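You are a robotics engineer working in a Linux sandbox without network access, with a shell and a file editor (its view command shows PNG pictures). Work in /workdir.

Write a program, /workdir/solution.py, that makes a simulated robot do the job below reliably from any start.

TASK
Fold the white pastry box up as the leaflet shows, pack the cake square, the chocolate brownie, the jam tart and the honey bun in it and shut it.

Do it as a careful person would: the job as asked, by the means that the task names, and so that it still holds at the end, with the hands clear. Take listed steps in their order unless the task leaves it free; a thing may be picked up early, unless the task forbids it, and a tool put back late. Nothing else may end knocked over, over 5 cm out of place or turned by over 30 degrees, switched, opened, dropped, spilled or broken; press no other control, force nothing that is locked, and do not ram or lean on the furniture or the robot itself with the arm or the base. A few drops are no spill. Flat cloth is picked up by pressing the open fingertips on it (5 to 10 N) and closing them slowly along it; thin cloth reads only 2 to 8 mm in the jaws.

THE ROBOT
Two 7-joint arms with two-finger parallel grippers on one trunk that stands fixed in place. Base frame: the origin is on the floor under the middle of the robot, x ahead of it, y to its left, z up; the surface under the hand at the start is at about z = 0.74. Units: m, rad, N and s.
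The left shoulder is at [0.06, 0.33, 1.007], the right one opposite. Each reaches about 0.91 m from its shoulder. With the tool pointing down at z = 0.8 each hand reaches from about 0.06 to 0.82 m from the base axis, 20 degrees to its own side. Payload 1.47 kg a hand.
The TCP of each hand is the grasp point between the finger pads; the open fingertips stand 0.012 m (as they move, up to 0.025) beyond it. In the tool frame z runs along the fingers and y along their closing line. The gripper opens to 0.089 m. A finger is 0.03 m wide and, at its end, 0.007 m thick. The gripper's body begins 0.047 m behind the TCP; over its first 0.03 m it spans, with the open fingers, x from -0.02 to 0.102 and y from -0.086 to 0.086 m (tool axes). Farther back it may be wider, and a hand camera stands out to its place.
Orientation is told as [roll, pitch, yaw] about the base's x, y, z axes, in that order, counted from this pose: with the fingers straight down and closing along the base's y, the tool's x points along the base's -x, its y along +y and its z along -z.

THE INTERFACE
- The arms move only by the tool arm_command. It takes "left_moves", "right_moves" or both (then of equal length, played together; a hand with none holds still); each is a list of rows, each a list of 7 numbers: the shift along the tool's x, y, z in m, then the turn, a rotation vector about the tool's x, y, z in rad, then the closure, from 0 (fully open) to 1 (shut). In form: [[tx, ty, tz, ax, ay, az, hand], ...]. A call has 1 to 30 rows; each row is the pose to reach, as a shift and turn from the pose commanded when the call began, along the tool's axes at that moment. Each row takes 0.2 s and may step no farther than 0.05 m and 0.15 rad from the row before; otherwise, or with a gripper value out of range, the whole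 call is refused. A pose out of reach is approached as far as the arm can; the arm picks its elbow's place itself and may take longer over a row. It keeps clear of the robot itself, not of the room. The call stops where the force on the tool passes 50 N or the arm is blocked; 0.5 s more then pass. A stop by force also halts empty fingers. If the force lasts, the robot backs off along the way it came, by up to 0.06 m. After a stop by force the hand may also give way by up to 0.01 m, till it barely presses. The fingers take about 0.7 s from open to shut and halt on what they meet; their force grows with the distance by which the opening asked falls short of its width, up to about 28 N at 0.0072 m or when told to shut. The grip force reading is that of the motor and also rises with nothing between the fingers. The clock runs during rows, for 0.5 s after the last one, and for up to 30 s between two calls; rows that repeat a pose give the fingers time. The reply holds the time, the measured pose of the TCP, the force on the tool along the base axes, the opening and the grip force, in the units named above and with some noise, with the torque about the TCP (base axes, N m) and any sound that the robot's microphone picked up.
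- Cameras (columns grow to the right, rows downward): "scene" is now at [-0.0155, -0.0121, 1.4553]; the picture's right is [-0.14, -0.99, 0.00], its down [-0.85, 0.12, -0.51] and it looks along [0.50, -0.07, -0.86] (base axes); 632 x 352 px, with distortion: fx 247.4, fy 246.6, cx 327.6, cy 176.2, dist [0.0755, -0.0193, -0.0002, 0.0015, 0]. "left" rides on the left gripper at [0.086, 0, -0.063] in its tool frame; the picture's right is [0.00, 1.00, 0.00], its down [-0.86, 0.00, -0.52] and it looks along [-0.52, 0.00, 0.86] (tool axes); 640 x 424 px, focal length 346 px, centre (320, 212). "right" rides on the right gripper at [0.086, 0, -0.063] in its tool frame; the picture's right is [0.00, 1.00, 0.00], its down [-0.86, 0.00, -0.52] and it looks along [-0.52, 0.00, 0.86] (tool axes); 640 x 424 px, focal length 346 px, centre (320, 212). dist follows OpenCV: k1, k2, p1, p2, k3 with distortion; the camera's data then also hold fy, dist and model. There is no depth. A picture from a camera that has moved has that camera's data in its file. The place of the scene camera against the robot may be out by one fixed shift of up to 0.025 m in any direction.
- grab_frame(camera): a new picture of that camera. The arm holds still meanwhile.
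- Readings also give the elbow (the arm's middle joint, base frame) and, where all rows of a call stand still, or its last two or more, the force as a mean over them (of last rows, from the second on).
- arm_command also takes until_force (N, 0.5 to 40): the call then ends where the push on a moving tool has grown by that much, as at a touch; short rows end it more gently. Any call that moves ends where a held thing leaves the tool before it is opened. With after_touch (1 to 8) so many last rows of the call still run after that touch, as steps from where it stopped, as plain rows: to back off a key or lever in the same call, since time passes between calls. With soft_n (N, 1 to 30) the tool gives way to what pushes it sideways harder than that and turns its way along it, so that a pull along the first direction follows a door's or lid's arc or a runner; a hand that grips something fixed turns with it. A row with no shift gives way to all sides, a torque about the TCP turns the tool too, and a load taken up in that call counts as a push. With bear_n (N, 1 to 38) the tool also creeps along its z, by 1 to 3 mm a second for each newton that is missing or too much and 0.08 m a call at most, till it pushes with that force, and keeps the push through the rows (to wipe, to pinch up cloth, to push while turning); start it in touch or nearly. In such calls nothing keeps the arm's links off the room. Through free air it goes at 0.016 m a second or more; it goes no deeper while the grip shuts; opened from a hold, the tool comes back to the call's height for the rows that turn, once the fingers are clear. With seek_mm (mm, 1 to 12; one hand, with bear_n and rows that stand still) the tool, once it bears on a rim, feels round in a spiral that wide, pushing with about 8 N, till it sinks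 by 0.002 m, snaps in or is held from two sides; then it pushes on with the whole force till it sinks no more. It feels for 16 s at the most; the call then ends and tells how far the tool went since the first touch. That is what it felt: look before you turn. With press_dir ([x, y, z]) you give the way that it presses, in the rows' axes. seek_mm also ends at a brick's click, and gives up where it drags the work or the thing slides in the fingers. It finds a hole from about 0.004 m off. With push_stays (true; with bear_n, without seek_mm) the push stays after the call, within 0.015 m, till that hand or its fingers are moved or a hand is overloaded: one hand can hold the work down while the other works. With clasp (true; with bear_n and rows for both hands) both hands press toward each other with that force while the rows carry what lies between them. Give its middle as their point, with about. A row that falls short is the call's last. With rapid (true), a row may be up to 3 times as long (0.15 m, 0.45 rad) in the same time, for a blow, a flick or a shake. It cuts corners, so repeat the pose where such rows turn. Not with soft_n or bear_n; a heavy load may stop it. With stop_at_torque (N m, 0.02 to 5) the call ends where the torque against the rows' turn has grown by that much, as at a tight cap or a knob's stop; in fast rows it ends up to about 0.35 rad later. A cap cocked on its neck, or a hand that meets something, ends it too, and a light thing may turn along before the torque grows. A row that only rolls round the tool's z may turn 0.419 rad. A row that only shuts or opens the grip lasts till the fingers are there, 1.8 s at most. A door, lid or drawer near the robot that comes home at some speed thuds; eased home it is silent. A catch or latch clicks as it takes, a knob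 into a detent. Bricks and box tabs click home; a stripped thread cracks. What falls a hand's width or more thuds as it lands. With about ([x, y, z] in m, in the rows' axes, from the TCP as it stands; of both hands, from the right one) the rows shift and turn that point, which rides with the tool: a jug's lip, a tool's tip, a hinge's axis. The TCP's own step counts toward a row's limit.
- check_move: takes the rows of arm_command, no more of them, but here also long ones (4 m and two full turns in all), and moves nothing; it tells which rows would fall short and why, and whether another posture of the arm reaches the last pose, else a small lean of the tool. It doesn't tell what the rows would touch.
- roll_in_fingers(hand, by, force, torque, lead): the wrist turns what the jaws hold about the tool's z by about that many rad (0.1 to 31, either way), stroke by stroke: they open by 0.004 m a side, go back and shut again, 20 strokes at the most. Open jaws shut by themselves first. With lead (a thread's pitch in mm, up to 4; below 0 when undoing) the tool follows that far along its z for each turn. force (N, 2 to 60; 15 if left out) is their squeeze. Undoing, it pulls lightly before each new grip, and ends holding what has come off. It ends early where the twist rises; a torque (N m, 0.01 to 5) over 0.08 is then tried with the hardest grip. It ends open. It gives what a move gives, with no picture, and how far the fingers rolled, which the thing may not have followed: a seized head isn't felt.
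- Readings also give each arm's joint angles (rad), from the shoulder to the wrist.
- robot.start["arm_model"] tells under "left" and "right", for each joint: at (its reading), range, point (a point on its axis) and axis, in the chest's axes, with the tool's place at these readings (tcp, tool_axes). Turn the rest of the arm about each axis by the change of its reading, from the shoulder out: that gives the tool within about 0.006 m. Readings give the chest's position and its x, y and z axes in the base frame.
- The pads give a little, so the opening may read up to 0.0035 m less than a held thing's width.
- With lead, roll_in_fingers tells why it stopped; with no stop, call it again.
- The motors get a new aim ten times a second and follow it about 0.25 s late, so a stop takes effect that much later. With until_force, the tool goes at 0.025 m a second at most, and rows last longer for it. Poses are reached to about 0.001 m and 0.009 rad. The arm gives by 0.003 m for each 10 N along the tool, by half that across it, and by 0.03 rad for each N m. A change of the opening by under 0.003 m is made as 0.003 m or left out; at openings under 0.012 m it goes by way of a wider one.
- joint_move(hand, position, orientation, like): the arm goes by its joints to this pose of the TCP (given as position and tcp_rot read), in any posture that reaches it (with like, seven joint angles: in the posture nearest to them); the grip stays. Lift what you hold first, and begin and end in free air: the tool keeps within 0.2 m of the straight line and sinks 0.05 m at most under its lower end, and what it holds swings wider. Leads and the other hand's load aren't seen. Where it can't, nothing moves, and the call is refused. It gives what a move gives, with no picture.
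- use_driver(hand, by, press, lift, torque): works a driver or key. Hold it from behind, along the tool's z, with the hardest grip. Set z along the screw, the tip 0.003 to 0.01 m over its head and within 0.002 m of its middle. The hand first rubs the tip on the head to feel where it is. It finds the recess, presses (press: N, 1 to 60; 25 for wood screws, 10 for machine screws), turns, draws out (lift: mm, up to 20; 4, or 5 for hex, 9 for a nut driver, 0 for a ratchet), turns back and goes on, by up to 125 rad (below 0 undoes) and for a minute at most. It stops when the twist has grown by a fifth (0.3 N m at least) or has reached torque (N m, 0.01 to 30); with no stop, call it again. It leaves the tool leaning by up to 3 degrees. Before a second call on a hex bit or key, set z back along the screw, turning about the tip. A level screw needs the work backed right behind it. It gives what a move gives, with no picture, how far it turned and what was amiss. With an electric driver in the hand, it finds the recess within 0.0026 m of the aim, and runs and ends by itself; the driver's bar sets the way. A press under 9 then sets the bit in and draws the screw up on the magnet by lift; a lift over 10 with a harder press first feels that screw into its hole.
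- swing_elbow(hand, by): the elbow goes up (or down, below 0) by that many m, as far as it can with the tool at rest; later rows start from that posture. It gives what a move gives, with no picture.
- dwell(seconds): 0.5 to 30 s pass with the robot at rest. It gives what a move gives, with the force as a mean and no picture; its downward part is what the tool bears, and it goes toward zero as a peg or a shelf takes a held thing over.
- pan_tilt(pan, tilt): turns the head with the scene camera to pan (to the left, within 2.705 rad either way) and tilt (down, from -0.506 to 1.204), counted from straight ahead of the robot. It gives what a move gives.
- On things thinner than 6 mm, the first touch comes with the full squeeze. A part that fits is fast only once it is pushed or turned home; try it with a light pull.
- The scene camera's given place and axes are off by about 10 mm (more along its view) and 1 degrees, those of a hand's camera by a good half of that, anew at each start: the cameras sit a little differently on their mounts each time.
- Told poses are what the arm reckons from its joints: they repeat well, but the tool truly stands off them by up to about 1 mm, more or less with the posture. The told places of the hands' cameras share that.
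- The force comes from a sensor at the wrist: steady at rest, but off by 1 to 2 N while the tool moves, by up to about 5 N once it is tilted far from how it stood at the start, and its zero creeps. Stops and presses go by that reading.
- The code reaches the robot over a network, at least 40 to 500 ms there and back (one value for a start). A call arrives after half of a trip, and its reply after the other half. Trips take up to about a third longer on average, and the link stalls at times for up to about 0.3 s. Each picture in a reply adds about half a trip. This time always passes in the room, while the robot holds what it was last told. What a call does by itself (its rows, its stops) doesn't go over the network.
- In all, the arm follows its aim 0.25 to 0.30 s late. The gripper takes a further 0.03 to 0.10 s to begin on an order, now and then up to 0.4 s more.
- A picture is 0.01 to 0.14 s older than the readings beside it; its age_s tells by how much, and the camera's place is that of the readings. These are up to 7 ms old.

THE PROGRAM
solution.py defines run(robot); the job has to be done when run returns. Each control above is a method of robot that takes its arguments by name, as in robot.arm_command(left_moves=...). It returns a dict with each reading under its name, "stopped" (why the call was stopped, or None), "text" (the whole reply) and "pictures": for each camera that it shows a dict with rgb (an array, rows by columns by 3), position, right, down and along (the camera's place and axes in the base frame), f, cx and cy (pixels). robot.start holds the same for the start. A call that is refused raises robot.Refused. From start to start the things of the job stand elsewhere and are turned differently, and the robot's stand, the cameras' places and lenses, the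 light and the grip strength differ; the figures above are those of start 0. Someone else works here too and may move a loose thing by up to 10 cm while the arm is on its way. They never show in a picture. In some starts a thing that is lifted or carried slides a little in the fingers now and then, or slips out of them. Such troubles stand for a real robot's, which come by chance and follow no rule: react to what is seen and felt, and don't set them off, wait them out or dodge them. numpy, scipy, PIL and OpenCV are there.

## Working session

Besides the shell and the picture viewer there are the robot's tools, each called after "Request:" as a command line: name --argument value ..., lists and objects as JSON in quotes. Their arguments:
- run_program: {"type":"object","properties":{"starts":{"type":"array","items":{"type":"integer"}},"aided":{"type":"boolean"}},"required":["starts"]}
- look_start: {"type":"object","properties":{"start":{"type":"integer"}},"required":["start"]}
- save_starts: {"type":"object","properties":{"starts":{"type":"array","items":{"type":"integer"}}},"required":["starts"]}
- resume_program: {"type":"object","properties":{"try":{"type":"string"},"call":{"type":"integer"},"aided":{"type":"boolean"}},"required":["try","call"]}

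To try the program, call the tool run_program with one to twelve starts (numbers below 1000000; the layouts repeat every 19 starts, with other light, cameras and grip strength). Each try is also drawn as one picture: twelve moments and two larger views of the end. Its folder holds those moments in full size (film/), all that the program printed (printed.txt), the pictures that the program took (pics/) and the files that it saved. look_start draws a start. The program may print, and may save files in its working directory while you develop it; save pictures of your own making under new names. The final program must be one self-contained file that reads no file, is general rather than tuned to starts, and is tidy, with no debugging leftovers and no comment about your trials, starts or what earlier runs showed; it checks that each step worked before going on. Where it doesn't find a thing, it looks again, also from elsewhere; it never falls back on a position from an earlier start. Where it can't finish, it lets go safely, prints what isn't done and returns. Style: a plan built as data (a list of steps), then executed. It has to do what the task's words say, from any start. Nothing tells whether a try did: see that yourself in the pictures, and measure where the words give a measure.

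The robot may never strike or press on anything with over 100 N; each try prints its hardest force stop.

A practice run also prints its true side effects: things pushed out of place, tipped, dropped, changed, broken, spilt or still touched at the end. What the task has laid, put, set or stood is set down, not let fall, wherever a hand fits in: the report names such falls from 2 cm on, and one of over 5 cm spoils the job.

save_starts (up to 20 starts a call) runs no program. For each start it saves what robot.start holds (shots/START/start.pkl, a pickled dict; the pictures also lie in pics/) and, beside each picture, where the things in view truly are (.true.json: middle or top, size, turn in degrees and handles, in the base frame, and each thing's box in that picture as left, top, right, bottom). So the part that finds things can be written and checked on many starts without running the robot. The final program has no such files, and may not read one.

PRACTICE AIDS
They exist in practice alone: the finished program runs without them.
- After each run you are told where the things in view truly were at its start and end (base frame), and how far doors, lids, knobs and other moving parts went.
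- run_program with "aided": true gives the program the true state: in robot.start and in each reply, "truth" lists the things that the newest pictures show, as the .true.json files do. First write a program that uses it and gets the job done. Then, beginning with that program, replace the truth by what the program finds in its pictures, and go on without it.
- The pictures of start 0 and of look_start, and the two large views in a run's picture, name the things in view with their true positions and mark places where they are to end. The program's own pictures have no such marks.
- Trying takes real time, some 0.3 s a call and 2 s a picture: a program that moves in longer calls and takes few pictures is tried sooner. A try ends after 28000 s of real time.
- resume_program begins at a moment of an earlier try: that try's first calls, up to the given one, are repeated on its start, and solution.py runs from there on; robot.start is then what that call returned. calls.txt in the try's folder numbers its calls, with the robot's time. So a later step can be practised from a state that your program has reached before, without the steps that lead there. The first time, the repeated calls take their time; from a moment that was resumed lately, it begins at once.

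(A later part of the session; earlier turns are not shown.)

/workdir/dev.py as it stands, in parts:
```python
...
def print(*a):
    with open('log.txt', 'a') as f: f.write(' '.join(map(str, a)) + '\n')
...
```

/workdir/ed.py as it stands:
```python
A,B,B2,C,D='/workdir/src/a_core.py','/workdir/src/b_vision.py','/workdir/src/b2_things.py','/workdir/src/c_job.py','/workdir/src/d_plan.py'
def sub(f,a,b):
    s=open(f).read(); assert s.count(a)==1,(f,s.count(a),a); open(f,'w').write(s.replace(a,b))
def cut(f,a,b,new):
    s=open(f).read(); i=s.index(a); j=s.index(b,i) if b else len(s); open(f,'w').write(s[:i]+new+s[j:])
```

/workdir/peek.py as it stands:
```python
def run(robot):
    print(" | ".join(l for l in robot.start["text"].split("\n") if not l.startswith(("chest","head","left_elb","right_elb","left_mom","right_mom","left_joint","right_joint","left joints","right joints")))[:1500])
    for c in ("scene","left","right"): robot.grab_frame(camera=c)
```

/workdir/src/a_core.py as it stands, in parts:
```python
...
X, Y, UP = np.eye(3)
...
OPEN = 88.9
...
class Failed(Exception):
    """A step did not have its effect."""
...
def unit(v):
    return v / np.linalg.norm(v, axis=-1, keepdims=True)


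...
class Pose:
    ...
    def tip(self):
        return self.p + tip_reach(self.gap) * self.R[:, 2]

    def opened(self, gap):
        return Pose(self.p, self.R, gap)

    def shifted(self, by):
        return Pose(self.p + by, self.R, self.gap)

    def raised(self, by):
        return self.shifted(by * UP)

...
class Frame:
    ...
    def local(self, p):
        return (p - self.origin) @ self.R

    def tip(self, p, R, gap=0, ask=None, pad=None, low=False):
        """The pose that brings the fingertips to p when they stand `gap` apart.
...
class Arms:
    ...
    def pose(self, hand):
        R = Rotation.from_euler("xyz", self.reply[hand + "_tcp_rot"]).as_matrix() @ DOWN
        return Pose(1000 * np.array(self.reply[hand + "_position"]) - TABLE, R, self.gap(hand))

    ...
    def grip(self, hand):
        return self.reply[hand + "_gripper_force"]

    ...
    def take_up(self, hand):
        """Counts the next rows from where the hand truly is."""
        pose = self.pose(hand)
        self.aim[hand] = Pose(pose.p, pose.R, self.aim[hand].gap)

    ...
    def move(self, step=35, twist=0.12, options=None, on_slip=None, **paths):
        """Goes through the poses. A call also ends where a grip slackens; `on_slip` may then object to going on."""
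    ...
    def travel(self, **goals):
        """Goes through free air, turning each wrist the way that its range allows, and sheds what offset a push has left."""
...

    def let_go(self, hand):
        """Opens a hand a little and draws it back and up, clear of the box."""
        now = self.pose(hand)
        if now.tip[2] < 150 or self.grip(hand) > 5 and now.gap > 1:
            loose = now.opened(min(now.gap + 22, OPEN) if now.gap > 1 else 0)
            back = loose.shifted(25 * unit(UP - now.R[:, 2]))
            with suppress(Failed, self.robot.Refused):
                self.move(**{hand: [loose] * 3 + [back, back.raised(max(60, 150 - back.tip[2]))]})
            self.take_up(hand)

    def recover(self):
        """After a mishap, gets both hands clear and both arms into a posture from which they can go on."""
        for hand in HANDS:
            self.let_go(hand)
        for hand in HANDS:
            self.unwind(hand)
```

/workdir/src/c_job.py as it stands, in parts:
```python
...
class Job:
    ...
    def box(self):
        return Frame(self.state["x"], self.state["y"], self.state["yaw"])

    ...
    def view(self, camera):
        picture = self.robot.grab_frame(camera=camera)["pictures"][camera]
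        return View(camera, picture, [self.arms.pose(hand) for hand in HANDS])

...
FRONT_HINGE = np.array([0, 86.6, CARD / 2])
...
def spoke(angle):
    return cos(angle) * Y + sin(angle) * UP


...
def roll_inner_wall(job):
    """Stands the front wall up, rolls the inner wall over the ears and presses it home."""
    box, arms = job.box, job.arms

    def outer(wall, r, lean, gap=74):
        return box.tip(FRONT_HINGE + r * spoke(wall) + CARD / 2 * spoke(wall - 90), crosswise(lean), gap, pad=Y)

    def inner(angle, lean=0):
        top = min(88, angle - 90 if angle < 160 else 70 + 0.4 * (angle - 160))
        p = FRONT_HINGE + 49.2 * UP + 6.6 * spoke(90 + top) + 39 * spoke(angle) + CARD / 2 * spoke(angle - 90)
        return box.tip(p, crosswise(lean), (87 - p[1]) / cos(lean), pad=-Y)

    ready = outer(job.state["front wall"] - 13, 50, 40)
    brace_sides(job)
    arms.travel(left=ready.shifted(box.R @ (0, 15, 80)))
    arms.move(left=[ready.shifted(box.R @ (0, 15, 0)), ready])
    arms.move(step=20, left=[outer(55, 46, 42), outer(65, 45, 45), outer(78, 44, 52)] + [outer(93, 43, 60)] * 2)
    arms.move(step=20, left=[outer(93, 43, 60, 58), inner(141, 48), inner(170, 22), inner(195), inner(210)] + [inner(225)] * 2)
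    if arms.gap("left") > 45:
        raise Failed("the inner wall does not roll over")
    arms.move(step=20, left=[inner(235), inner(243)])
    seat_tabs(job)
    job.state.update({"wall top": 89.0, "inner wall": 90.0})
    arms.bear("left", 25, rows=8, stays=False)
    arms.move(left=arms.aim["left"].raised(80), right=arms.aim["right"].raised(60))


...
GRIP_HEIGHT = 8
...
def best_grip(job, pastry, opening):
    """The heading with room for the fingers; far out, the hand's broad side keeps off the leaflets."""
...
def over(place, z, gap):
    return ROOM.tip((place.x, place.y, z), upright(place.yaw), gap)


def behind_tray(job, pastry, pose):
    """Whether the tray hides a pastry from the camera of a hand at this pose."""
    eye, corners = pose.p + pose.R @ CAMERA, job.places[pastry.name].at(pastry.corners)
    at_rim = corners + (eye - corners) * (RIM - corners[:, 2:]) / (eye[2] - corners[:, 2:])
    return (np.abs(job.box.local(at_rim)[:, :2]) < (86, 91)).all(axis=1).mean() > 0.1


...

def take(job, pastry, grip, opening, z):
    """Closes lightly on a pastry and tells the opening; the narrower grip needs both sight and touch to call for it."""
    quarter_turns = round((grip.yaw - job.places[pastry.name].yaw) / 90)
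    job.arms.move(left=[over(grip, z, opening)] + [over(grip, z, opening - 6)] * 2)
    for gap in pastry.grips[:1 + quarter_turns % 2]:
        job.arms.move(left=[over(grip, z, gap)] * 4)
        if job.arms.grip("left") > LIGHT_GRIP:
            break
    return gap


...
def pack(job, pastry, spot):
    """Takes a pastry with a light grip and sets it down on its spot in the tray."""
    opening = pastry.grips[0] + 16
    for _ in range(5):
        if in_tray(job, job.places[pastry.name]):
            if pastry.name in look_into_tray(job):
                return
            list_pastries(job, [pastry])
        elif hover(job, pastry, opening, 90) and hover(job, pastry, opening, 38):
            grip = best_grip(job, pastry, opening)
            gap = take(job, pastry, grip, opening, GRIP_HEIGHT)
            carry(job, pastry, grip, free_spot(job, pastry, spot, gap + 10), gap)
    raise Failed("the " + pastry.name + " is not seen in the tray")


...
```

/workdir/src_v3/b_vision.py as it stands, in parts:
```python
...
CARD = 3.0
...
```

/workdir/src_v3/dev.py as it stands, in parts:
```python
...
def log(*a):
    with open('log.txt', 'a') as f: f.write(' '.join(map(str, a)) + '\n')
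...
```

```bash
cd /workdir && ./lg 102 10 11; for r in runs/074*; do ./lg $(basename $r) 10 | tail -3 | cut -c1-130 | sed 's/fs=.*nbe=[0-9]*//' | paste -sd' '; done
```

```text
== 10 raise the front wall after call 101 t=207.1
   102 raise_front_:12 L[2,165,112]F[-1,1,1]g50/0 R[12,-153,202]F[-1,0,0]g88/0  d[1,-2]+0 
   103 raise_front_:13 L[1,165,112]F[-1,1,1]g50/0 R[1,-51,100]F[-1,1,0]g0/23  d[1,-2]+0 
   104 raise_front_:13 L[1,165,112]F[-1,1,1]g50/0 R[1,-51,6]F[0,0,1]g0/23  d[1,-2]+0 
   105 raise_front_:13 L[1,165,112]F[-1,1,1]g50/0 R[1,-51,3]F[-6,0,19]g0/22  d[1,-2]+0 
   106 raise_front_:15 L[1,94,49]F[0,3,0]g3/25 R[2,-51,3]F[-7,0,21]g0/22 fw=80 d[2,-2]+0 
   107 raise_front_:18 L[1,82,50]F[0,4,1]g3/25 R[2,-51,3]F[-6,0,21]g0/22 ffe=107 nfe=102 fw=94 d[2,-2]+0 
   108 raise_front_:19 L[1,82,50]F[-1,1,0]g3/25 R[1,-52,75]F[-1,0,0]g0/22 ffe=91 nfe=91 fw=87 wt=7 d[1,-8]+0 
   109 raise_front_:22 L[1,85,50]F[-1,0,0]g3/25 R[60,-269,150]F[0,0,0]g0/22 fw=80 wt=10 iw=3 d[2,-10]+0 
   110 raise_front_:23 L[2,128,34]F[0,2,8]g3/24 R[60,-269,150]F[0,0,0]g0/23 fw=40 wt=94 iw=7 d[3,4]+0 
   111 raise_front_:24 L[0,103,127]F[-1,0,-1]g40/0 R[60,-269,150]F[-1,0,0]g0/22 fw=44 wt=48 iw=1 d[1,-4]+0 
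   112 look_down:4 L[1,84,193]F[-1,1,0]g89/0 R[12,-152,204]F[-1,0,0]g89/0  d[1,-4]+0 
  true fs=77 ffe=91 nfe=91 fbe=91 nbe=92 fw=44 wt=48 bw=4 x=375 y=-184 yaw=0 | err ffe=10.4 nfe=13.4 fw=4.9 wt=7.5
== 11 roll the inner wall over the ears after call 114 t=243.8
   115 brace_sides:13 L[-1,83,124]F[-1,1,0]g89/0 R[0,-83,119]F[0,0,1]g89/0  d[0,-1]+0 
   116 brace_sides:14 L[-1,83,66]F[-1,0,0]g89/0 R[0,-83,69]F[0,1,0]g89/0  d[0,-1]+0 
   117 brace_sides:15 L[3,82,43]F[0,1,6]g58/0.7 R[0,-83,50]F[0,1,0]g89/0 fs=92 ns=91 d[0,-1]+0 
   118 brace_sides:17 L[3,82,43]F[0,1,6]g58/0.8 R[2,-83,47]F[-3,-1,15]g90/0.8  d[0,-1]+0 
   119 brace_sides:18 L[1,83,124]F[-1,1,0]g58/0 R[2,-83,47]F[-3,0,15]g90/1.3  d[0,-1]+0 
   120 roll_inner_w:14 L[1,114,134]F[-1,1,1]g73/0 R[2,-83,47]F[-4,-1,17]g90/1.4  d[0,-1]+0 
   121 roll_inner_w:15 L[0,99,53]F[-1,1,1]g73/0 R[3,-83,47]F[-3,0,15]g90/1.4  d[0,-1]+0 
   122 roll_inner_w:16 L[0,68,77]F[-1,3,2]g73/0.9 R[3,-83,47]F[-3,0,15]g90/1.0 fw=89 d[1,-1]+0 
   123 roll_inner_w:17 L[2,69,28]F[-2,0,2]g36/0.9 R[3,-83,47]F[-2,0,17]g89/0.7 wt=97 iw=32 d[1,-1]+0 stopped in row 14 (left hand): the held thing left the tool; 
   124 roll_inner_w:17 L[1,69,25]F[0,0,2]g36/1.4 R[3,-83,47]F[-3,0,17]g89/1.1 iw=36 d[1,-1]+0 
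   125 roll_inner_w:20 L[1,74,18]F[0,0,5]g26/2.3 R[3,-83,47]F[-2,0,16]g89/1.0 iw=53 d[1,-1]+0 
   126 seat_tabs:7 L[0,76,17]F[-1,1,3]g22/26 R[3,-83,47]F[-2,0,17]g89/1.0 wt=96 iw=62 d[1,-1]+0 
   127 seat_tabs:17 L[1,77,19]F[-1,0,7]g20/26 R[3,-83,47]F[-2,0,17]g89/1.2 wt=94 iw=66 d[1,-1]+0 
   128 seat_tabs:17 L[1,77,22]F[-3,3,10]g21/28 R[3,-83,47]F[-2,0,16]g89/0.9 fw=90 wt=88 iw=72 d[1,-1]+0 
   129 seat_tabs:17 L[1,79,21]F[-1,-1,7]g16/24 R[3,-83,47]F[-2,0,16]g89/1.1 fw=89 wt=81 iw=85 d[1,-1]+0 
   130 seat_tabs:17 L[1,81,21]F[-3,4,15]g12/27 R[3,-82,47]F[-2,0,16]g90/1.1 wt=71 iw=103 d[1,-1]+0 
   131 seat_tabs:18 L[0,77,14]F[-1,1,0]g26/0 R[3,-82,47]F[-2,0,16]g90/0.8 iw=105 d[1,-1]+0 
   132 seat_tabs:19 L[0,82,11]F[0,-2,1]g9/28 R[3,-82,47]F[-2,1,15]g90/1.4 iw=110 d[2,-1]+0 
   133 seat_tabs:20 L[1,84,11]F[-2,2,5]g9/28 R[-3,-83,63]F[0,0,0]g89/0  d[2,1]+0 
   134 seat_tabs:22 L[0,84,10]F[-1,0,-1]g9/28 R[-3,-83,63]F[-1,0,0]g89/0 wt=79 iw=101 d[1,0]+0 heard: click, click
   135 seat_tabs:24 L[0,82,60]F[-1,0,0]g0/21 R[-3,-83,63]F[-1,0,0]g89/0  d[1,0]+0 
   136 roll_inner_w:23 L[0,79,51]F[-8,7,26]g0/22 R[-3,-83,63]F[0,0,0]g89/0 wt=94 iw=85 d[1,0]+0 
   137 roll_inner_w:24 L[0,82,116]F[-1,1,-1]g0/21 R[-2,-83,122]F[0,0,0]g89/0  d[1,2]+0 
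   138 look_down:4 L[-1,86,179]F[-1,1,1]g89/0 R[9,-153,198]F[0,0,0]g89/0  d[1,2]+0 
   offset left [ -0.3   2.  -14.9]
   offset right [-1.7 -0.9 -6.8]
  true fs=92 ns=92 ffe=90 nfe=90 fbe=91 nbe=92 fw=89 wt=94 iw=85 x=376 y=-181 yaw=0 | err ffe=13.4 nfe=15.2 wt=-4.6 iw=4.6
== end 140 fs=92 ns=92 ffe=90 nfe=90 fbe=91 nbe=92 fw=89 wt=94 iw=85 bw=3 x=376 y=-181 yaw=0
   123 raise_front_:24 L[-1,102,128]F[0,0,0]g40/0 R[61,-270,150]F[0,0,-1]g0/23 fw=45 wt=47 iw=1 d[0,-2]-0     124 look_down:4 L[-2,83,194]F[0,0,0]g89/0 R[13,-152,206]F[0,0,-1]g89/0  d[0,-2]-0    true ns=73 ffe=90 nfe=91 fbe=91 nbe=92 fw=45 wt=47 bw=4 x=380 y=-182 yaw=-1 | err ffe=17.9 nfe=13.0 fw=5.0 y=1.6
   124 raise_front_:24 L[0,102,129]F[0,0,0]g40/0 R[61,-269,150]F[0,0,0]g0/18 fw=46 wt=46 iw=1 d[1,-2]-0     125 look_down:4 L[-1,82,194]F[0,0,0]g87/0 R[14,-152,209]F[1,1,1]g89/0  d[1,-2]-0    true  fw=46 wt=46 bw=4 x=331 y=-151 yaw=-1 | err nfe=13.4 fw=3.7
   109 raise_front_:24 L[-1,102,127]F[0,0,0]g40/0 R[61,-269,149]F[0,0,0]g0/23 fw=43 wt=49 iw=1 d[1,-4]+0     110 look_down:4 L[2,82,193]F[0,0,0]g88/0 R[19,-153,199]F[0,0,1]g89/0  d[1,-4]+0    true  fw=43 wt=49 bw=4 x=327 y=-184 yaw=-1 | err ffe=8.0 nfe=12.3 fw=3.8 wt=-4.9
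   117 raise_front_:24 L[-1,104,128]F[0,0,0]g40/0 R[61,-269,150]F[0,0,0]g0/22 fw=46 wt=48 iw=1 d[0,-3]+0     118 look_down:4 L[-1,84,194]F[0,-1,0]g89/0 R[14,-153,194]F[0,0,0]g89/0  d[0,-3]+0    true ns=73 ffe=90 nfe=91 fbe=90 nbe=92 fw=46 wt=48 bw=3 x=334 y=-53 yaw=-1 | err ffe=13.5 nfe=10.1 fw=8.0 wt=10.9
   117 raise_front_:24 L[-1,103,128]F[0,0,-1]g40/0 R[60,-269,150]F[0,0,0]g0/23 fw=46 wt=46 iw=1 d[0,-3]+0     118 look_down:4 L[0,83,194]F[0,1,1]g89/0 R[11,-153,205]F[0,0,0]g88/0  d[0,-3]+0    true  fw=46 wt=46 bw=4 x=380 y=-166 yaw=0 | err nfe=13.6 fw=3.2 wt=-3.9
   117 raise_front_:24 L[1,102,128]F[0,0,0]g40/0 R[60,-271,150]F[0,0,0]g0/23 fw=46 wt=47 iw=1 d[1,-3]+0     118 look_down:4 L[0,83,194]F[0,0,1]g87/0 R[11,-153,202]F[0,0,0]g89/0  d[1,-3]+0    true  fw=46 wt=47 bw=4 x=381 y=-145 yaw=0 | err ffe=12.9 nfe=13.9 fw=5.2 wt=-9.8
   109 raise_front_:24 L[-1,101,128]F[1,0,0]g40/0 R[60,-270,150]F[0,0,0]g0/22 fw=46 wt=47 iw=1 d[0,-4]+0     110 look_down:4 L[-4,82,193]F[0,0,0]g87/0 R[17,-153,196]F[0,0,1]g89/0  d[0,-4]+0    true ns=72 ffe=89 nfe=90 fbe=91 nbe=91 fw=46 wt=47 bw=3 x=382 y=-184 yaw=-2 | err nfe=10.9 wt=10.6
```

```bash
cd /workdir && python - <<'E'
import glob
for d in sorted(glob.glob('runs/094_start15[3-7]')+glob.glob('runs/102*')):
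    L=[l.split() for l in open(d+'/calls.txt')]; t=0; segs=[]; cur=[]
    for n,tt,_,k,*_ in L:
        dt=float(tt)-t; t=float(tt)
        if k=='grab_frame':
            if cur: segs.append((cur,dt)); cur=[]
        else: cur.append((int(n),f'{dt:.1f}'+('J' if k=='joint_move' else '')))
    for i,(s,g) in enumerate(segs):
        if len(s)>=22 and 105<s[0][0]<175: s=segs[i-1][0]; print(d[-3:],f'[{g:.1f}]',s[0][0],' '.join(x[1] for x in s))
E
```

```text
153 [0.0] 116 4.0 5.4 1.4 1.6 4.8 1.6 1.2 2.8 2.6 3.6 6.2 1.7J
154 [0.3] 115 7.6 1.2 2.7 1.7 1.4 3.6 1.7 2.2 4.2 2.3 2.2 4.4J 6.0 2.5J
155 [0.2] 123 4.4 5.5 1.6 1.7 5.2 1.7 1.3 3.0 2.8 4.7 5.7
156 [0.2] 117 3.7 5.6 1.6 1.8 4.8 1.7 1.5 2.3 2.9 3.8 5.6
157 [0.1] 134 4.4
154 [0.3] 102 3.5 5.5 1.6 1.7 4.9 1.8 1.4 2.9 2.8 3.5 6.5
```

```bash
cd /workdir; cp peek.py solution.py; cat > segs.py <<'E'
import glob,sys
for r in sys.argv[1:]:
  for d in sorted(glob.glob(f'runs/{r}')):
    L=[l.split() for l in open(d+'/calls.txt')]; t=0; segs=[]; cur=[]
    for n,tt,_,k,*_ in L:
        dt=float(tt)-t; t=float(tt)
        if k=='grab_frame':
            if cur: segs.append(cur); cur=[]
        else: cur.append((int(n),f'{dt:.1f}'+('J' if k=='joint_move' else '')))
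    print(d)
    for s in segs:
        if len(s)>=7 and 40<s[0][0]<135 and len(s)<22: print('  ',s[0][0],' '.join(x[1] for x in s))
E
python segs.py 094_start156 094_start157 094_start164 093_start168
```

```text
runs/094_start156
   52 3.3 1.5 1.6 1.9 6.4 3.6 1.6 1.8
   62 2.0 1.6 1.9 3.0 4.8 3.2 2.3 1.4 2.2
   73 2.1 1.6 1.8 1.6 3.8 3.4 2.4 2.3 2.2J 1.4
   85 2.5 5.7 1.6 1.9 1.8 3.8 3.1 2.4 1.4 5.6
   97 2.5 5.6 1.6 1.8 1.2 3.9 3.2 2.3 1.4 5.8
   117 3.7 5.6 1.6 1.8 4.8 1.7 1.5 2.3 2.9 3.8 5.6
runs/094_start157
   50 1.9 1.4 1.6 2.9 4.4 3.1 2.2 1.3 2.0
   61 1.9 1.5 1.6 1.4 3.6 3.1 2.8 1.2 1.2
   72 2.9 6.3 1.4 1.6 1.8 3.6 3.1 2.2 1.3 5.5
   84 2.3 5.4 1.4 1.7 1.0 3.8 3.0 2.2 1.2 5.6
   104 4.0 5.5 1.4 1.6 5.0 1.7 1.2 1.9 2.7 3.6 6.2
   117 6.3 1.0 2.5 1.6 1.6 3.1 1.4 2.1 0.8 2.2 2.1 1.1J 2.3J 6.0 2.5J
runs/094_start164
   52 2.5 1.4 1.6 1.8 6.4 2.8 1.5 1.7
   69 2.5 1.6 1.8 2.2 3.8 3.2 2.3 1.4 2.0
   80 2.6 1.5 1.8 1.6 3.8 3.2 2.4 1.4 1.4
   91 2.6 5.6 1.6 1.8 1.2 3.8 3.2 2.2 1.4 5.6
   103 2.6 5.6 1.7 1.8 1.4 3.7 3.2 2.3 1.4 6.2
   123 3.5 5.7 2.4 1.8 5.0 1.8 1.6 3.1 2.8 4.5 5.8
runs/093_start168
   48 1.9 2.4 1.7 2.8 3.8 3.1 2.8 1.2 2.7
   59 2.4 1.4 1.7 2.3 4.4 2.7 2.3 2.0 1.2
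   70 2.6 5.4 1.4 1.7 1.1 4.5 3.0 2.2 1.2 5.5
   82 2.5 5.4 1.5 1.6 1.0 3.7 3.0 2.1 1.2 5.4
   102 4.0 5.5 1.4 1.6 4.7 1.6 1.2 1.7 2.6 3.6 5.5
```

Request:
resume_program --try "094_start154" --call 123

```text
start 154: the program ran to its end; ended at 284 s after 3 calls; force stops 0; side effects: bake box front is still touched; bake box inner is still touched; bake box right back ear is still touched; bake box left back ear is still touched; picture: runs/103_start154/film.png
truly, at the start (base frame, m): white pastry box middle [0.454, -0.206, 0.741], turned 171.0 degrees; cake square middle [0.641, 0.042, 0.752], turned 146.0 degrees; white pastry box inside top [0.454, -0.208, 0.743], turned 171.0 degrees; chocolate brownie middle [0.492, 0.086, 0.751], turned 179.0 degrees; jam tart middle [0.361, 0.242, 0.75], turned -45.0 degrees; honey bun middle [0.342, 0.079, 0.752], turned 29.0 degrees; white pastry box inner wall middle [0.482, -0.041, 0.741], turned to 0.0 degrees (shut 90.0, open 0.0); white pastry box right side middle [0.35, -0.188, 0.741], turned to 0.0 degrees (shut 90.0, open 0.0); white pastry box front wall middle [0.473, -0.096, 0.741], turned to -0.0 degrees (shut 90.0, open 0.0); white pastry box wall top middle [0.477, -0.069, 0.741], turned to -0.0 degrees (shut 90.0, open 0.0); white pastry box right front ear middle [0.368, -0.077, 0.741], turned to -0.0 degrees (shut 90.0, open 0.0); white pastry box back wall middle [0.436, -0.316, 0.741], turned to -0.0 degrees (shut 90.0, open 0.0); white pastry box left side middle [0.559, -0.223, 0.741], turned to 0.0 degrees (shut 90.0, open 0.0); white pastry box right back ear middle [0.332, -0.298, 0.741], turned to 0.0 degrees (shut 90.0, open 0.0); box leaflet middle [0.696, -0.241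, 0.873], turned -95.0 degrees; white pastry box left front ear middle [0.577, -0.112, 0.741], turned to -0.0 degrees (shut 90.0, open 0.0)
truly, at the end (base frame, m): white pastry box middle [0.375, -0.183, 0.741], turned 180.0 degrees; white pastry box inside top [0.375, -0.185, 0.743], turned 180.0 degrees; chocolate brownie middle [0.492, 0.086, 0.751], turned 179.0 degrees; jam tart middle [0.361, 0.242, 0.75], turned -45.0 degrees; honey bun middle [0.342, 0.079, 0.752], turned 29.0 degrees; white pastry box inner wall middle [0.375, -0.118, 0.783], turned to 45.3 degrees (shut 90.0, open 0.0); white pastry box wall top middle [0.376, -0.093, 0.791], turned to 76.7 degrees (shut 90.0, open 0.0); white pastry box front wall middle [0.376, -0.093, 0.766], turned to 81.8 degrees (shut 90.0, open 0.0); white pastry box left front ear middle [0.427, -0.101, 0.765], turned to 91.2 degrees (shut 90.0, open 0.0); white pastry box left back ear middle [0.428, -0.265, 0.765], turned to 92.9 degrees (shut 90.0, open 0.0); white pastry box back wall middle [0.375, -0.294, 0.743], turned to 3.8 degrees (shut 90.0, open 0.0); white pastry box right back ear middle [0.322, -0.264, 0.765], turned to 93.5 degrees (shut 90.0, open 0.0); white pastry box right side middle [0.294, -0.183, 0.766], turned to 92.0 degrees (shut 90.0, open 0.0); white pastry box left side middle [0.456, -0.183, 0.766], turned to 91.9 degrees (shut 90.0, open 0.0); white pastry box lid middle [0.374, -0.4, 0.748], turned to -1.7 degrees (shut 90.0, open 0.0); white pastry box left lid wing middle [0.47, -0.404, 0.748], turned to 1.3 degrees (shut 90.0, open 0.0)
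truly, parts that move: white pastry box inner wall turns from 90 (shut) to 0 (open) degrees: 0 at the start, 0 to 45.3 on the way, 45.3 at the end; white pastry box right side turns from 90 (shut) to 0 (open) degrees: 0 at the start, 0 to 136.9 on the way, 92 at the end; white pastry box front wall turns from 90 (shut) to 0 (open) degrees: -0 at the start, -0 to 93.1 on the way, 81.8 at the end; white pastry box wall top turns from 90 (shut) to 0 (open) degrees: -0 at the start, -0 to 93.3 on the way, 76.7 at the end; white pastry box right front ear turns from 90 (shut) to 0 (open) degrees: -0 at the start, -3.2 to 172 on the way, 91.6 at the end; white pastry box back wall turns from 90 (shut) to 0 (open) degrees: -0 at the start, -0 to 23.9 on the way, 3.8 at the end; white pastry box left side turns from 90 (shut) to 0 (open) degrees: 0 at the start, 0 to 141.3 on the way, 91.9 at the end; white pastry box right back ear turns from 90 (shut) to 0 (open) degrees: 0 at the start, -4.9 to 172 on the way, 93.5 at the end
time: 282.9 | left_position: [0.3749, -0.1135, 0.7926] | left_tcp_rot: [0.002, 0.002, 3.137] | left_contact_force: [-1.8, 0.1, 7.0] | left_finger_gap: 0.0512 | left_gripper_force: 27.5 | right_position: [0.3767, -0.2628, 0.799] | right_tcp_rot: [0.002, 0.0, 1.56] | right_contact_force: [-2.4, 1.0, 17.0] | right_still pressing with: 16 | right_finger_gap: 0.0896 | right_gripper_force: 2.0
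```

```bash
cd /workdir && cp -r src src_v5; cat > e_.py <<'E'
from ed import *
cut(A,'    def let_go(self, hand):','    def recover(self):','''    def let_go(self, hand):
        """Opens a hand a little and draws it back and up, till it is clear of the box."""
        for _ in range(4):
            now = self.pose(hand)
            if now.tip[2] > 130 and (self.grip(hand) < 5 or now.gap < 1):
                return
            loose = now.opened(min(now.gap + 22, OPEN))
            back = loose.shifted(25 * unit(UP - now.R[:, 2]))
            with suppress(Failed, self.robot.Refused):
                self.move(**{hand: [loose] * 3 + [back, back.raised(max(60, 150 - back.tip[2]))]})
            self.take_up(hand)

''')
sub(C,'''    def inner(angle, lean=0):
        top = min(88, angle - 90 if angle < 160 else 70 + 0.4 * (angle - 160))
        p = FRONT_HINGE + 49.2 * UP + 6.6 * spoke(90 + top) + 39 * spoke(angle) + CARD / 2 * spoke(angle - 90)
''','''    def inner(angle, lean=0, r=35):
        top = min(88, angle - 90 if angle < 160 else 70 + 0.4 * (angle - 160))
        p = FRONT_HINGE + 49.2 * UP + 6.6 * spoke(90 + top) + r * spoke(angle) + CARD / 2 * spoke(angle - 90)
''')
sub(C,'''    arms.move(step=20, left=[outer(93, 43, 60, 58), inner(141, 48), inner(170, 22), inner(195), inner(210)] + [inner(225)] * 2)
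    if arms.gap("left") > 45:
        raise Failed("the inner wall does not roll over")
    arms.move(step=20, left=[inner(235), inner(243)])
''','''    arms.move(step=20, left=[outer(93, 43, 60, 58), inner(141, 48, 37), inner(170, 22)]
              + [inner(angle) for angle in (195, 203, 211, 218, 225, 225)])
    if arms.gap("left") > 40:
        raise Failed("the inner wall does not roll over")
    arms.move(step=20, left=[inner(231, r=36), inner(237, r=37), inner(243, r=39)])
''')
sub(C,'''def take(job, pastry, grip, opening, z):''','''def straddle(job, pastry, grip, opening):
    """Turns the open fingers above a pastry, feels them down beside it and makes sure that it lies squarely between them."""
    down = over(grip, GRIP_HEIGHT, opening)
    job.arms.travel(left=over(grip, 34, opening))
    job.arms.move(step=2.5, options={"until_force": 3.5}, left=down)
    if not behind_tray(job, pastry, down):
        place, share = fit_pastry(job.view("left"), job.state, pastry, grip, in_sight=0.3)
        askew = pastry.period and abs((place.yaw - grip.yaw + 45) % 90 - 45) > 8
        if share < 0.8 * pastry.sharpness or askew or np.linalg.norm(place.origin - grip.origin) > 6:
            raise Failed("the " + pastry.name + " does not lie squarely between the fingers")


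def take(job, pastry, grip, opening, z):''')
sub(C,'''            grip = best_grip(job, pastry, opening)
            gap = take(job, pastry, grip, opening, GRIP_HEIGHT)
''','''            grip = best_grip(job, pastry, opening)
            straddle(job, pastry, grip, opening)
            gap = take(job, pastry, grip, opening, GRIP_HEIGHT)
''')
E
python e_.py; cat > src/x_exp.py <<'E'
_fit = fit_pastry
def fit_pastry(view, state, pastry, place, z=0, in_sight=0.95):
    r = _fit(view, state, pastry, place, z, in_sight)
    if sys._getframe(1).f_code.co_name == 'straddle':
        log('  straddle', pastry.name, f'share {r[1]:.2f} off', place.local(r[0].origin)[:2], 'askew', round((r[0].yaw - place.yaw + 45) % 90 - 45) if pastry.period else 0)
    return r
E
./mk dev cheat=0 exp=x_exp.py; cat src/x_drop.py
```

```text
DROPS = {'cake square': [(25, 30)], 'honey bun': [(41, 40)], 'chocolate brownie': [(-44, 84)], 'jam tart': [(-22, 125)]}
_carry = carry
def carry(job, pastry, grip, goal, gap):
    if DROPS.get(pastry.name):
        x, y = DROPS[pastry.name].pop(0); at = Frame(*job.box.at((x, y, 0))[:2], goal.yaw)
        z = 63 if 80 < y < 92 else 72
        job.arms.move(left=[over(grip, 72, gap), over(at, 72, gap), over(at, z, gap), over(at, z, gap)])
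        job.arms.move(left=[over(at, z, gap + 8)] * 4)
        t = TRUTH[pastry.name]; log('  DROPPED', pastry.name, job.box.local(np.array(t['centre']) * 1000 - TABLE), 'tilt', t.get('tilt'), 'yaw', t.get('yaw'))
        raise Failed('dropped')
    _carry(job, pastry, grip, goal, gap)
_ff = find_fallen
def find_fallen(job, pastry):
    SPY.tag = 'fallen' + pastry.name; place, z = _ff(job, pastry); t = TRUTH[pastry.name]
    log('  FALLEN', place and (job.box.local(place.origin), place.yaw), z, 'true', job.box.local(np.array(t['centre']) * 1000 - TABLE), 'tilt', t.get('tilt'), 'yaw', t.get('yaw'))
    return place, z
```

Request:
run_program --starts '[154,155]' --aided true

```text
start 154: the program ran to its end; ended at 623 s after 282 calls; force stops 0; side effects: none; picture: runs/104_start154/film.png
truly, at the start (base frame, m): white pastry box middle [0.454, -0.206, 0.741], turned 171.0 degrees; cake square middle [0.641, 0.042, 0.752], turned 146.0 degrees; white pastry box inside top [0.454, -0.208, 0.743], turned 171.0 degrees; chocolate brownie middle [0.492, 0.086, 0.751], turned 179.0 degrees; jam tart middle [0.361, 0.242, 0.75], turned -45.0 degrees; honey bun middle [0.342, 0.079, 0.752], turned 29.0 degrees; white pastry box inner wall middle [0.482, -0.041, 0.741], turned to 0.0 degrees (shut 90.0, open 0.0); white pastry box right side middle [0.35, -0.188, 0.741], turned to 0.0 degrees (shut 90.0, open 0.0); white pastry box front wall middle [0.473, -0.096, 0.741], turned to -0.0 degrees (shut 90.0, open 0.0); white pastry box wall top middle [0.477, -0.069, 0.741], turned to -0.0 degrees (shut 90.0, open 0.0); white pastry box right front ear middle [0.368, -0.077, 0.741], turned to -0.0 degrees (shut 90.0, open 0.0); white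 pastry box back wall middle [0.436, -0.316, 0.741], turned to -0.0 degrees (shut 90.0, open 0.0); white pastry box left side middle [0.559, -0.223, 0.741], turned to 0.0 degrees (shut 90.0, open 0.0); white pastry box right back ear middle [0.332, -0.298, 0.741], turned to 0.0 degrees (shut 90.0, open 0.0); box leaflet middle [0.696, -0.241, 0.873], turned -95.0 degrees; white pastry box left front ear middle [0.577, -0.112, 0.741], turned to -0.0 degrees (shut 90.0, open 0.0)
truly, at the end (base frame, m): white pastry box inside top [0.421, 0.002, 0.743], turned 179.0 degrees; white pastry box wall top middle [0.422, 0.087, 0.791], turned to 90.0 degrees (shut 90.0, open 0.0); white pastry box lid middle [0.421, -0.004, 0.79], turned to 93.1 degrees (shut 90.0, open 0.0); white pastry box lid flap middle [0.422, 0.079, 0.769], turned to 86.6 degrees (shut 90.0, open 0.0); white pastry box inner wall middle [0.422, 0.083, 0.766], turned to 89.1 degrees (shut 90.0, open 0.0); white pastry box front wall middle [0.422, 0.09, 0.766], turned to 89.4 degrees (shut 90.0, open 0.0); white pastry box right lid wing middle [0.344, 0.0, 0.771], turned to 91.5 degrees (shut 90.0, open 0.0); white pastry box left lid wing middle [0.497, -0.001, 0.771], turned to 91.5 degrees (shut 90.0, open 0.0); white pastry box right side middle [0.339, 0.004, 0.766], turned to 90.4 degrees (shut 90.0, open 0.0); white pastry box left side middle [0.502, 0.003, 0.766], turned to 90.2 degrees (shut 90.0, open 0.0); white pastry box back wall middle [0.42, -0.084, 0.766], turned to 87.5 degrees (shut 90.0, open 0.0); box leaflet middle [0.696, -0.241, 0.873], turned -95.0 degrees; folded yellow t-shirt middle [0.41, 0.401, 0.77], turned -89.0 degrees; folded pink t-shirt middle [0.416, 0.407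, 0.75], turned -91.0 degrees; t-shirt leaflet middle [0.739, 0.3, 0.873], turned -90.0 degrees
truly, parts that move: white pastry box inner wall turns from 90 (shut) to 0 (open) degrees: 0 at the start, 0 to 110.6 on the way, 89.1 at the end; white pastry box right side turns from 90 (shut) to 0 (open) degrees: 0 at the start, 0 to 137.1 on the way, 90.4 at the end; white pastry box front wall turns from 90 (shut) to 0 (open) degrees: -0 at the start, -0 to 93.9 on the way, 89.4 at the end; white pastry box wall top turns from 90 (shut) to 0 (open) degrees: -0 at the start, -0 to 98.2 on the way, 90 at the end; white pastry box right front ear turns from 90 (shut) to 0 (open) degrees: -0 at the start, -3.5 to 172 on the way, 89.6 at the end; white pastry box back wall turns from 90 (shut) to 0 (open) degrees: -0 at the start, -0 to 91 on the way, 87.5 at the end; white pastry box left side turns from 90 (shut) to 0 (open) degrees: 0 at the start, 0 to 141.4 on the way, 90.2 at the end; white pastry box right back ear turns from 90 (shut) to 0 (open) degrees: 0 at the start, -4.9 to 172 on the way, 89.5 at the end

start 155: the program ran to its end; ended at 622 s after 295 calls; force stops 0; side effects: none; picture: runs/104_start155/film.png
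truly, at the start (base frame, m): white pastry box middle [0.426, -0.116, 0.741], turned 166.0 degrees; cake square middle [0.445, 0.227, 0.752], turned 149.0 degrees; white pastry box inside top [0.426, -0.118, 0.743], turned 166.0 degrees; chocolate brownie middle [0.33, 0.243, 0.751], turned -156.0 degrees; jam tart middle [0.348, 0.153, 0.75], turned -22.0 degrees; honey bun middle [0.578, 0.166, 0.752], turned 25.0 degrees; white pastry box front wall middle [0.453, -0.008, 0.741], turned to -0.0 degrees (shut 90.0, open 0.0); white pastry box left side middle [0.53, -0.141, 0.741], turned to 0.0 degrees (shut 90.0, open 0.0); white pastry box wall top middle [0.459, 0.019, 0.741], turned to -0.0 degrees (shut 90.0, open 0.0); white pastry box left front ear middle [0.556, -0.032, 0.741], turned to -0.0 degrees (shut 90.0, open 0.0); white pastry box right side middle [0.323, -0.091, 0.741], turned to 0.0 degrees (shut 90.0, open 0.0); white pastry box inner wall middle [0.465, 0.046, 0.741], turned to 0.0 degrees (shut 90.0, open 0.0); white pastry box back wall middle [0.4, -0.224, 0.741], turned to -0.0 degrees (shut 90.0, open 0.0); white pastry box right front ear middle [0.35, 0.018, 0.741], turned to -0.0 degrees (shut 90.0, open 0.0); white pastry box left back ear middle [0.503, -0.248, 0.741], turned to 0.0 degrees (shut 90.0, open 0.0); box leaflet middle [0.691, -0.234, 0.873], turned -93.0 degrees
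truly, at the end (base frame, m): white pastry box inside top [0.421, 0.004, 0.743], turned 180.0 degrees; white pastry box lid middle [0.421, -0.002, 0.79], turned to 93.2 degrees (shut 90.0, open 0.0); white pastry box wall top middle [0.421, 0.089, 0.791], turned to 90.0 degrees (shut 90.0, open 0.0); white pastry box lid flap middle [0.421, 0.081, 0.769], turned to 86.5 degrees (shut 90.0, open 0.0); white pastry box inner wall middle [0.421, 0.085, 0.766], turned to 89.2 degrees (shut 90.0, open 0.0); white pastry box front wall middle [0.421, 0.092, 0.766], turned to 89.4 degrees (shut 90.0, open 0.0); white pastry box right lid wing middle [0.344, 0.001, 0.77], turned to 91.3 degrees (shut 90.0, open 0.0); white pastry box left lid wing middle [0.497, 0.001, 0.77], turned to 90.7 degrees (shut 90.0, open 0.0); white pastry box right side middle [0.339, 0.005, 0.766], turned to 91.0 degrees (shut 90.0, open 0.0); white pastry box left side middle [0.502, 0.005, 0.766], turned to 89.9 degrees (shut 90.0, open 0.0); white pastry box back wall middle [0.421, -0.082, 0.766], turned to 87.5 degrees (shut 90.0, open 0.0); box leaflet middle [0.691, -0.234, 0.873], turned -93.0 degrees
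truly, parts that move: white pastry box front wall turns from 90 (shut) to 0 (open) degrees: -0 at the start, -0 to 93.9 on the way, 89.4 at the end; white pastry box left side turns from 90 (shut) to 0 (open) degrees: 0 at the start, 0 to 139.5 on the way, 89.9 at the end; white pastry box wall top turns from 90 (shut) to 0 (open) degrees: -0 at the start, -0 to 98.7 on the way, 90 at the end; white pastry box left front ear turns from 90 (shut) to 0 (open) degrees: -0 at the start, -10.2 to 172 on the way, 89.6 at the end; white pastry box right side turns from 90 (shut) to 0 (open) degrees: 0 at the start, 0 to 137 on the way, 91 at the end; white pastry box inner wall turns from 90 (shut) to 0 (open) degrees: 0 at the start, 0 to 110.6 on the way, 89.2 at the end; white pastry box back wall turns from 90 (shut) to 0 (open) degrees: -0 at the start, -0.4 to 91.5 on the way, 87.5 at the end; white pastry box right front ear turns from 90 (shut) to 0 (open) degrees: -0 at the start, -3.3 to 172 on the way, 89.6 at the end
```

```bash
cd /workdir && ls && ls runs | tail -8 && grep -E 'straddle|!!' runs/104*/log.txt | head -60
```

```text
__pycache__
cl.py
dev.py
e_.py
ed.py
ends.py
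eset.py
etest.py
ex.py
f2.py
f3.py
f4.py
final_v1.py
final_v2.py
final_v3.py
final_v4.py
final_v5.py
fp.py
geom.py
hset.py
htest.py
hv.py
lay.py
lf
lg
lib.py
main.py
mk
mont
old
peek.py
pics
pset.py
ptest.py
rect.py
runs
segs.py
sheet.py
sheet2.py
shots
sim.py
slips.py
solution.py
src
src_v3
src_v5
start0
t1.py
t10.py
t11.py
t12.py
t13.py
t14.py
t15.py
t16.py
t17.py
t18.py
t19.py
t2.py
t20.py
t21.py
t22.py
t23.py
t24.py
t25.py
t26.py
t3.py
t4.py
t5.py
t6.py
t7.py
t8.py
t9.py
v
vt.py
098_start154
099_start154
100_start154
101_start154
102_start154
103_start154
104_start154
104_start155
runs/104_start154/log.txt:   190 straddle:3 L[218,202,34]F[-1,1,0]g58/0  d[1,-2]+0 
runs/104_start154/log.txt:   191 straddle:4 L[218,203,8]F[-1,1,0]g58/0  d[1,-2]+0 
runs/104_start154/log.txt:  straddle cake square share 0.94 off [0.3 0.6] askew 0
runs/104_start154/log.txt:   207 straddle:3 L[69,248,33]F[0,0,0]g60/0  d[1,1]+0 
runs/104_start154/log.txt:   208 straddle:4 L[68,248,7]F[0,0,0]g60/0  d[1,1]+0 
runs/104_start154/log.txt:  straddle chocolate brownie share 0.85 off [0.6 0. ] askew 0
runs/104_start154/log.txt:   226 straddle:3 L[-63,404,34]F[-1,0,0]g61/0  d[1,1]+0 
runs/104_start154/log.txt:   227 straddle:4 L[-63,404,8]F[0,0,0]g61/0  d[1,1]+0 
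runs/104_start154/log.txt:  straddle jam tart share 0.93 off [0.6 0.2] askew 0
runs/104_start154/log.txt:   243 straddle:3 L[-81,242,33]F[0,0,0]g63/0  d[1,1]+0 
runs/104_start154/log.txt:   244 straddle:4 L[-81,242,7]F[-1,0,0]g63/0  d[1,1]+0 
runs/104_start154/log.txt:  straddle honey bun share 0.94 off [-0.2  0.9] askew 0
runs/104_start155/log.txt:   204 straddle:3 L[22,342,33]F[1,0,0]g58/0  d[0,-1]-0 
runs/104_start155/log.txt:   205 straddle:4 L[23,342,8]F[1,0,0]g58/0  d[0,-1]-0 
runs/104_start155/log.txt:  straddle cake square share 0.92 off [0.3 0.2] askew 0
runs/104_start155/log.txt:   221 straddle:3 L[-93,359,34]F[0,0,0]g60/0  d[0,0]-0 
runs/104_start155/log.txt:   222 straddle:4 L[-93,359,8]F[0,0,0]g60/0  d[0,0]-0 
runs/104_start155/log.txt:  straddle chocolate brownie share 0.79 off [ 1.4 -0.6] askew -1
runs/104_start155/log.txt:   240 straddle:3 L[-76,270,34]F[0,0,0]g61/0  d[0,1]-0 
runs/104_start155/log.txt:   241 straddle:4 L[-75,270,8]F[0,0,1]g61/0  d[0,1]-0 
runs/104_start155/log.txt:  straddle jam tart share 0.91 off [0.3 0.1] askew 0
runs/104_start155/log.txt:   257 straddle:3 L[157,282,35]F[0,0,0]g63/0  d[0,1]-0 
runs/104_start155/log.txt:   258 straddle:4 L[157,282,8]F[0,0,0]g63/0  d[0,1]-0 
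runs/104_start155/log.txt:  straddle honey bun share 0.96 off [-1.6 -0.2] askew 0
```

```bash
cd /workdir && cat mk && wc -l src/*.py && diff -r src_v5 src
```

```text
#!/usr/bin/env python3
# mk [final] | mk dev [from=RUN:STEP] [to=N] [cheat=0/1]
import sys,glob,pickle,base64,py_compile
a=dict(x.split('=') for x in sys.argv[2:]); rd=lambda f:open('/workdir/src/'+f).read()
src=''.join(rd(f) for f in('a_core.py','b_vision.py','b2_things.py','c_job.py','d_plan.py'))
if sys.argv[1]=='dev':
    at,fr,saved=0,0,''
    if 'from' in a:
        run,step=a['from'].split(':'); d=glob.glob(f'/workdir/runs/{run}*')[0]
        with open(d+'/jobs.pkl','rb') as f:
            while True:
                at,fr,j=pickle.load(f)
                if fr==int(step): break
        saved=base64.b64encode(pickle.dumps(j)).decode(); print('resume',d.split('/')[-1],'call',at)
    src+=rd('dev.py')+f"AT,FROM,TO,CHEAT,SAVED={at},{fr},{a.get('to',99)},{a.get('cheat',1)},'{saved}'\n"+rd('dev2.py')+(rd(a['exp']) if 'exp' in a else '')
open('/workdir/solution.py','w').write(src); py_compile.compile('/workdir/solution.py',doraise=True)
  283 src/a_core.py
  144 src/b2_things.py
  290 src/b_vision.py
  843 src/c_job.py
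   71 src/d_plan.py
   35 src/dev.py
   76 src/dev2.py
   23 src/x_collect.py
   20 src/x_drag.py
   17 src/x_drop.py
    6 src/x_exp.py
   21 src/x_squeeze.py
 1829 total
diff -r src_v5/a_core.py src/a_core.py
267,270c267,272
<         """Opens a hand a little and draws it back and up, clear of the box."""
<         now = self.pose(hand)
<         if now.tip[2] < 150 or self.grip(hand) > 5 and now.gap > 1:
<             loose = now.opened(min(now.gap + 22, OPEN) if now.gap > 1 else 0)
---
>         """Opens a hand a little and draws it back and up, till it is clear of the box."""
>         for _ in range(4):
>             now = self.pose(hand)
>             if now.tip[2] > 130 and (self.grip(hand) < 5 or now.gap < 1):
>                 return
>             loose = now.opened(min(now.gap + 22, OPEN))
diff -r src_v5/c_job.py src/c_job.py
464c464
<     def inner(angle, lean=0):
---
>     def inner(angle, lean=0, r=35):
466c466
<         p = FRONT_HINGE + 49.2 * UP + 6.6 * spoke(90 + top) + 39 * spoke(angle) + CARD / 2 * spoke(angle - 90)
---
>         p = FRONT_HINGE + 49.2 * UP + 6.6 * spoke(90 + top) + r * spoke(angle) + CARD / 2 * spoke(angle - 90)
474,475c474,476
<     arms.move(step=20, left=[outer(93, 43, 60, 58), inner(141, 48), inner(170, 22), inner(195), inner(210)] + [inner(225)] * 2)
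<     if arms.gap("left") > 45:
---
>     arms.move(step=20, left=[outer(93, 43, 60, 58), inner(141, 48, 37), inner(170, 22)]
>               + [inner(angle) for angle in (195, 203, 211, 218, 225, 225)])
>     if arms.gap("left") > 40:
477c478
<     arms.move(step=20, left=[inner(235), inner(243)])
---
>     arms.move(step=20, left=[inner(231, r=36), inner(237, r=37), inner(243, r=39)])
762a764,775
> def straddle(job, pastry, grip, opening):
>     """Turns the open fingers above a pastry, feels them down beside it and makes sure that it lies squarely between them."""
>     down = over(grip, GRIP_HEIGHT, opening)
>     job.arms.travel(left=over(grip, 34, opening))
>     job.arms.move(step=2.5, options={"until_force": 3.5}, left=down)
>     if not behind_tray(job, pastry, down):
>         place, share = fit_pastry(job.view("left"), job.state, pastry, grip, in_sight=0.3)
>         askew = pastry.period and abs((place.yaw - grip.yaw + 45) % 90 - 45) > 8
>         if share < 0.8 * pastry.sharpness or askew or np.linalg.norm(place.origin - grip.origin) > 6:
>             raise Failed("the " + pastry.name + " does not lie squarely between the fingers")
> 
> 
801a815
>             straddle(job, pastry, grip, opening)
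diff -r src_v5/x_exp.py src/x_exp.py
1c1,6
< BOTH=1
---
> _fit = fit_pastry
> def fit_pastry(view, state, pastry, place, z=0, in_sight=0.95):
>     r = _fit(view, state, pastry, place, z, in_sight)
>     if sys._getframe(1).f_code.co_name == 'straddle':
>         log('  straddle', pastry.name, f'share {r[1]:.2f} off', place.local(r[0].origin)[:2], 'askew', round((r[0].yaw - place.yaw + 45) % 90 - 45) if pastry.period else 0)
>     return r
```

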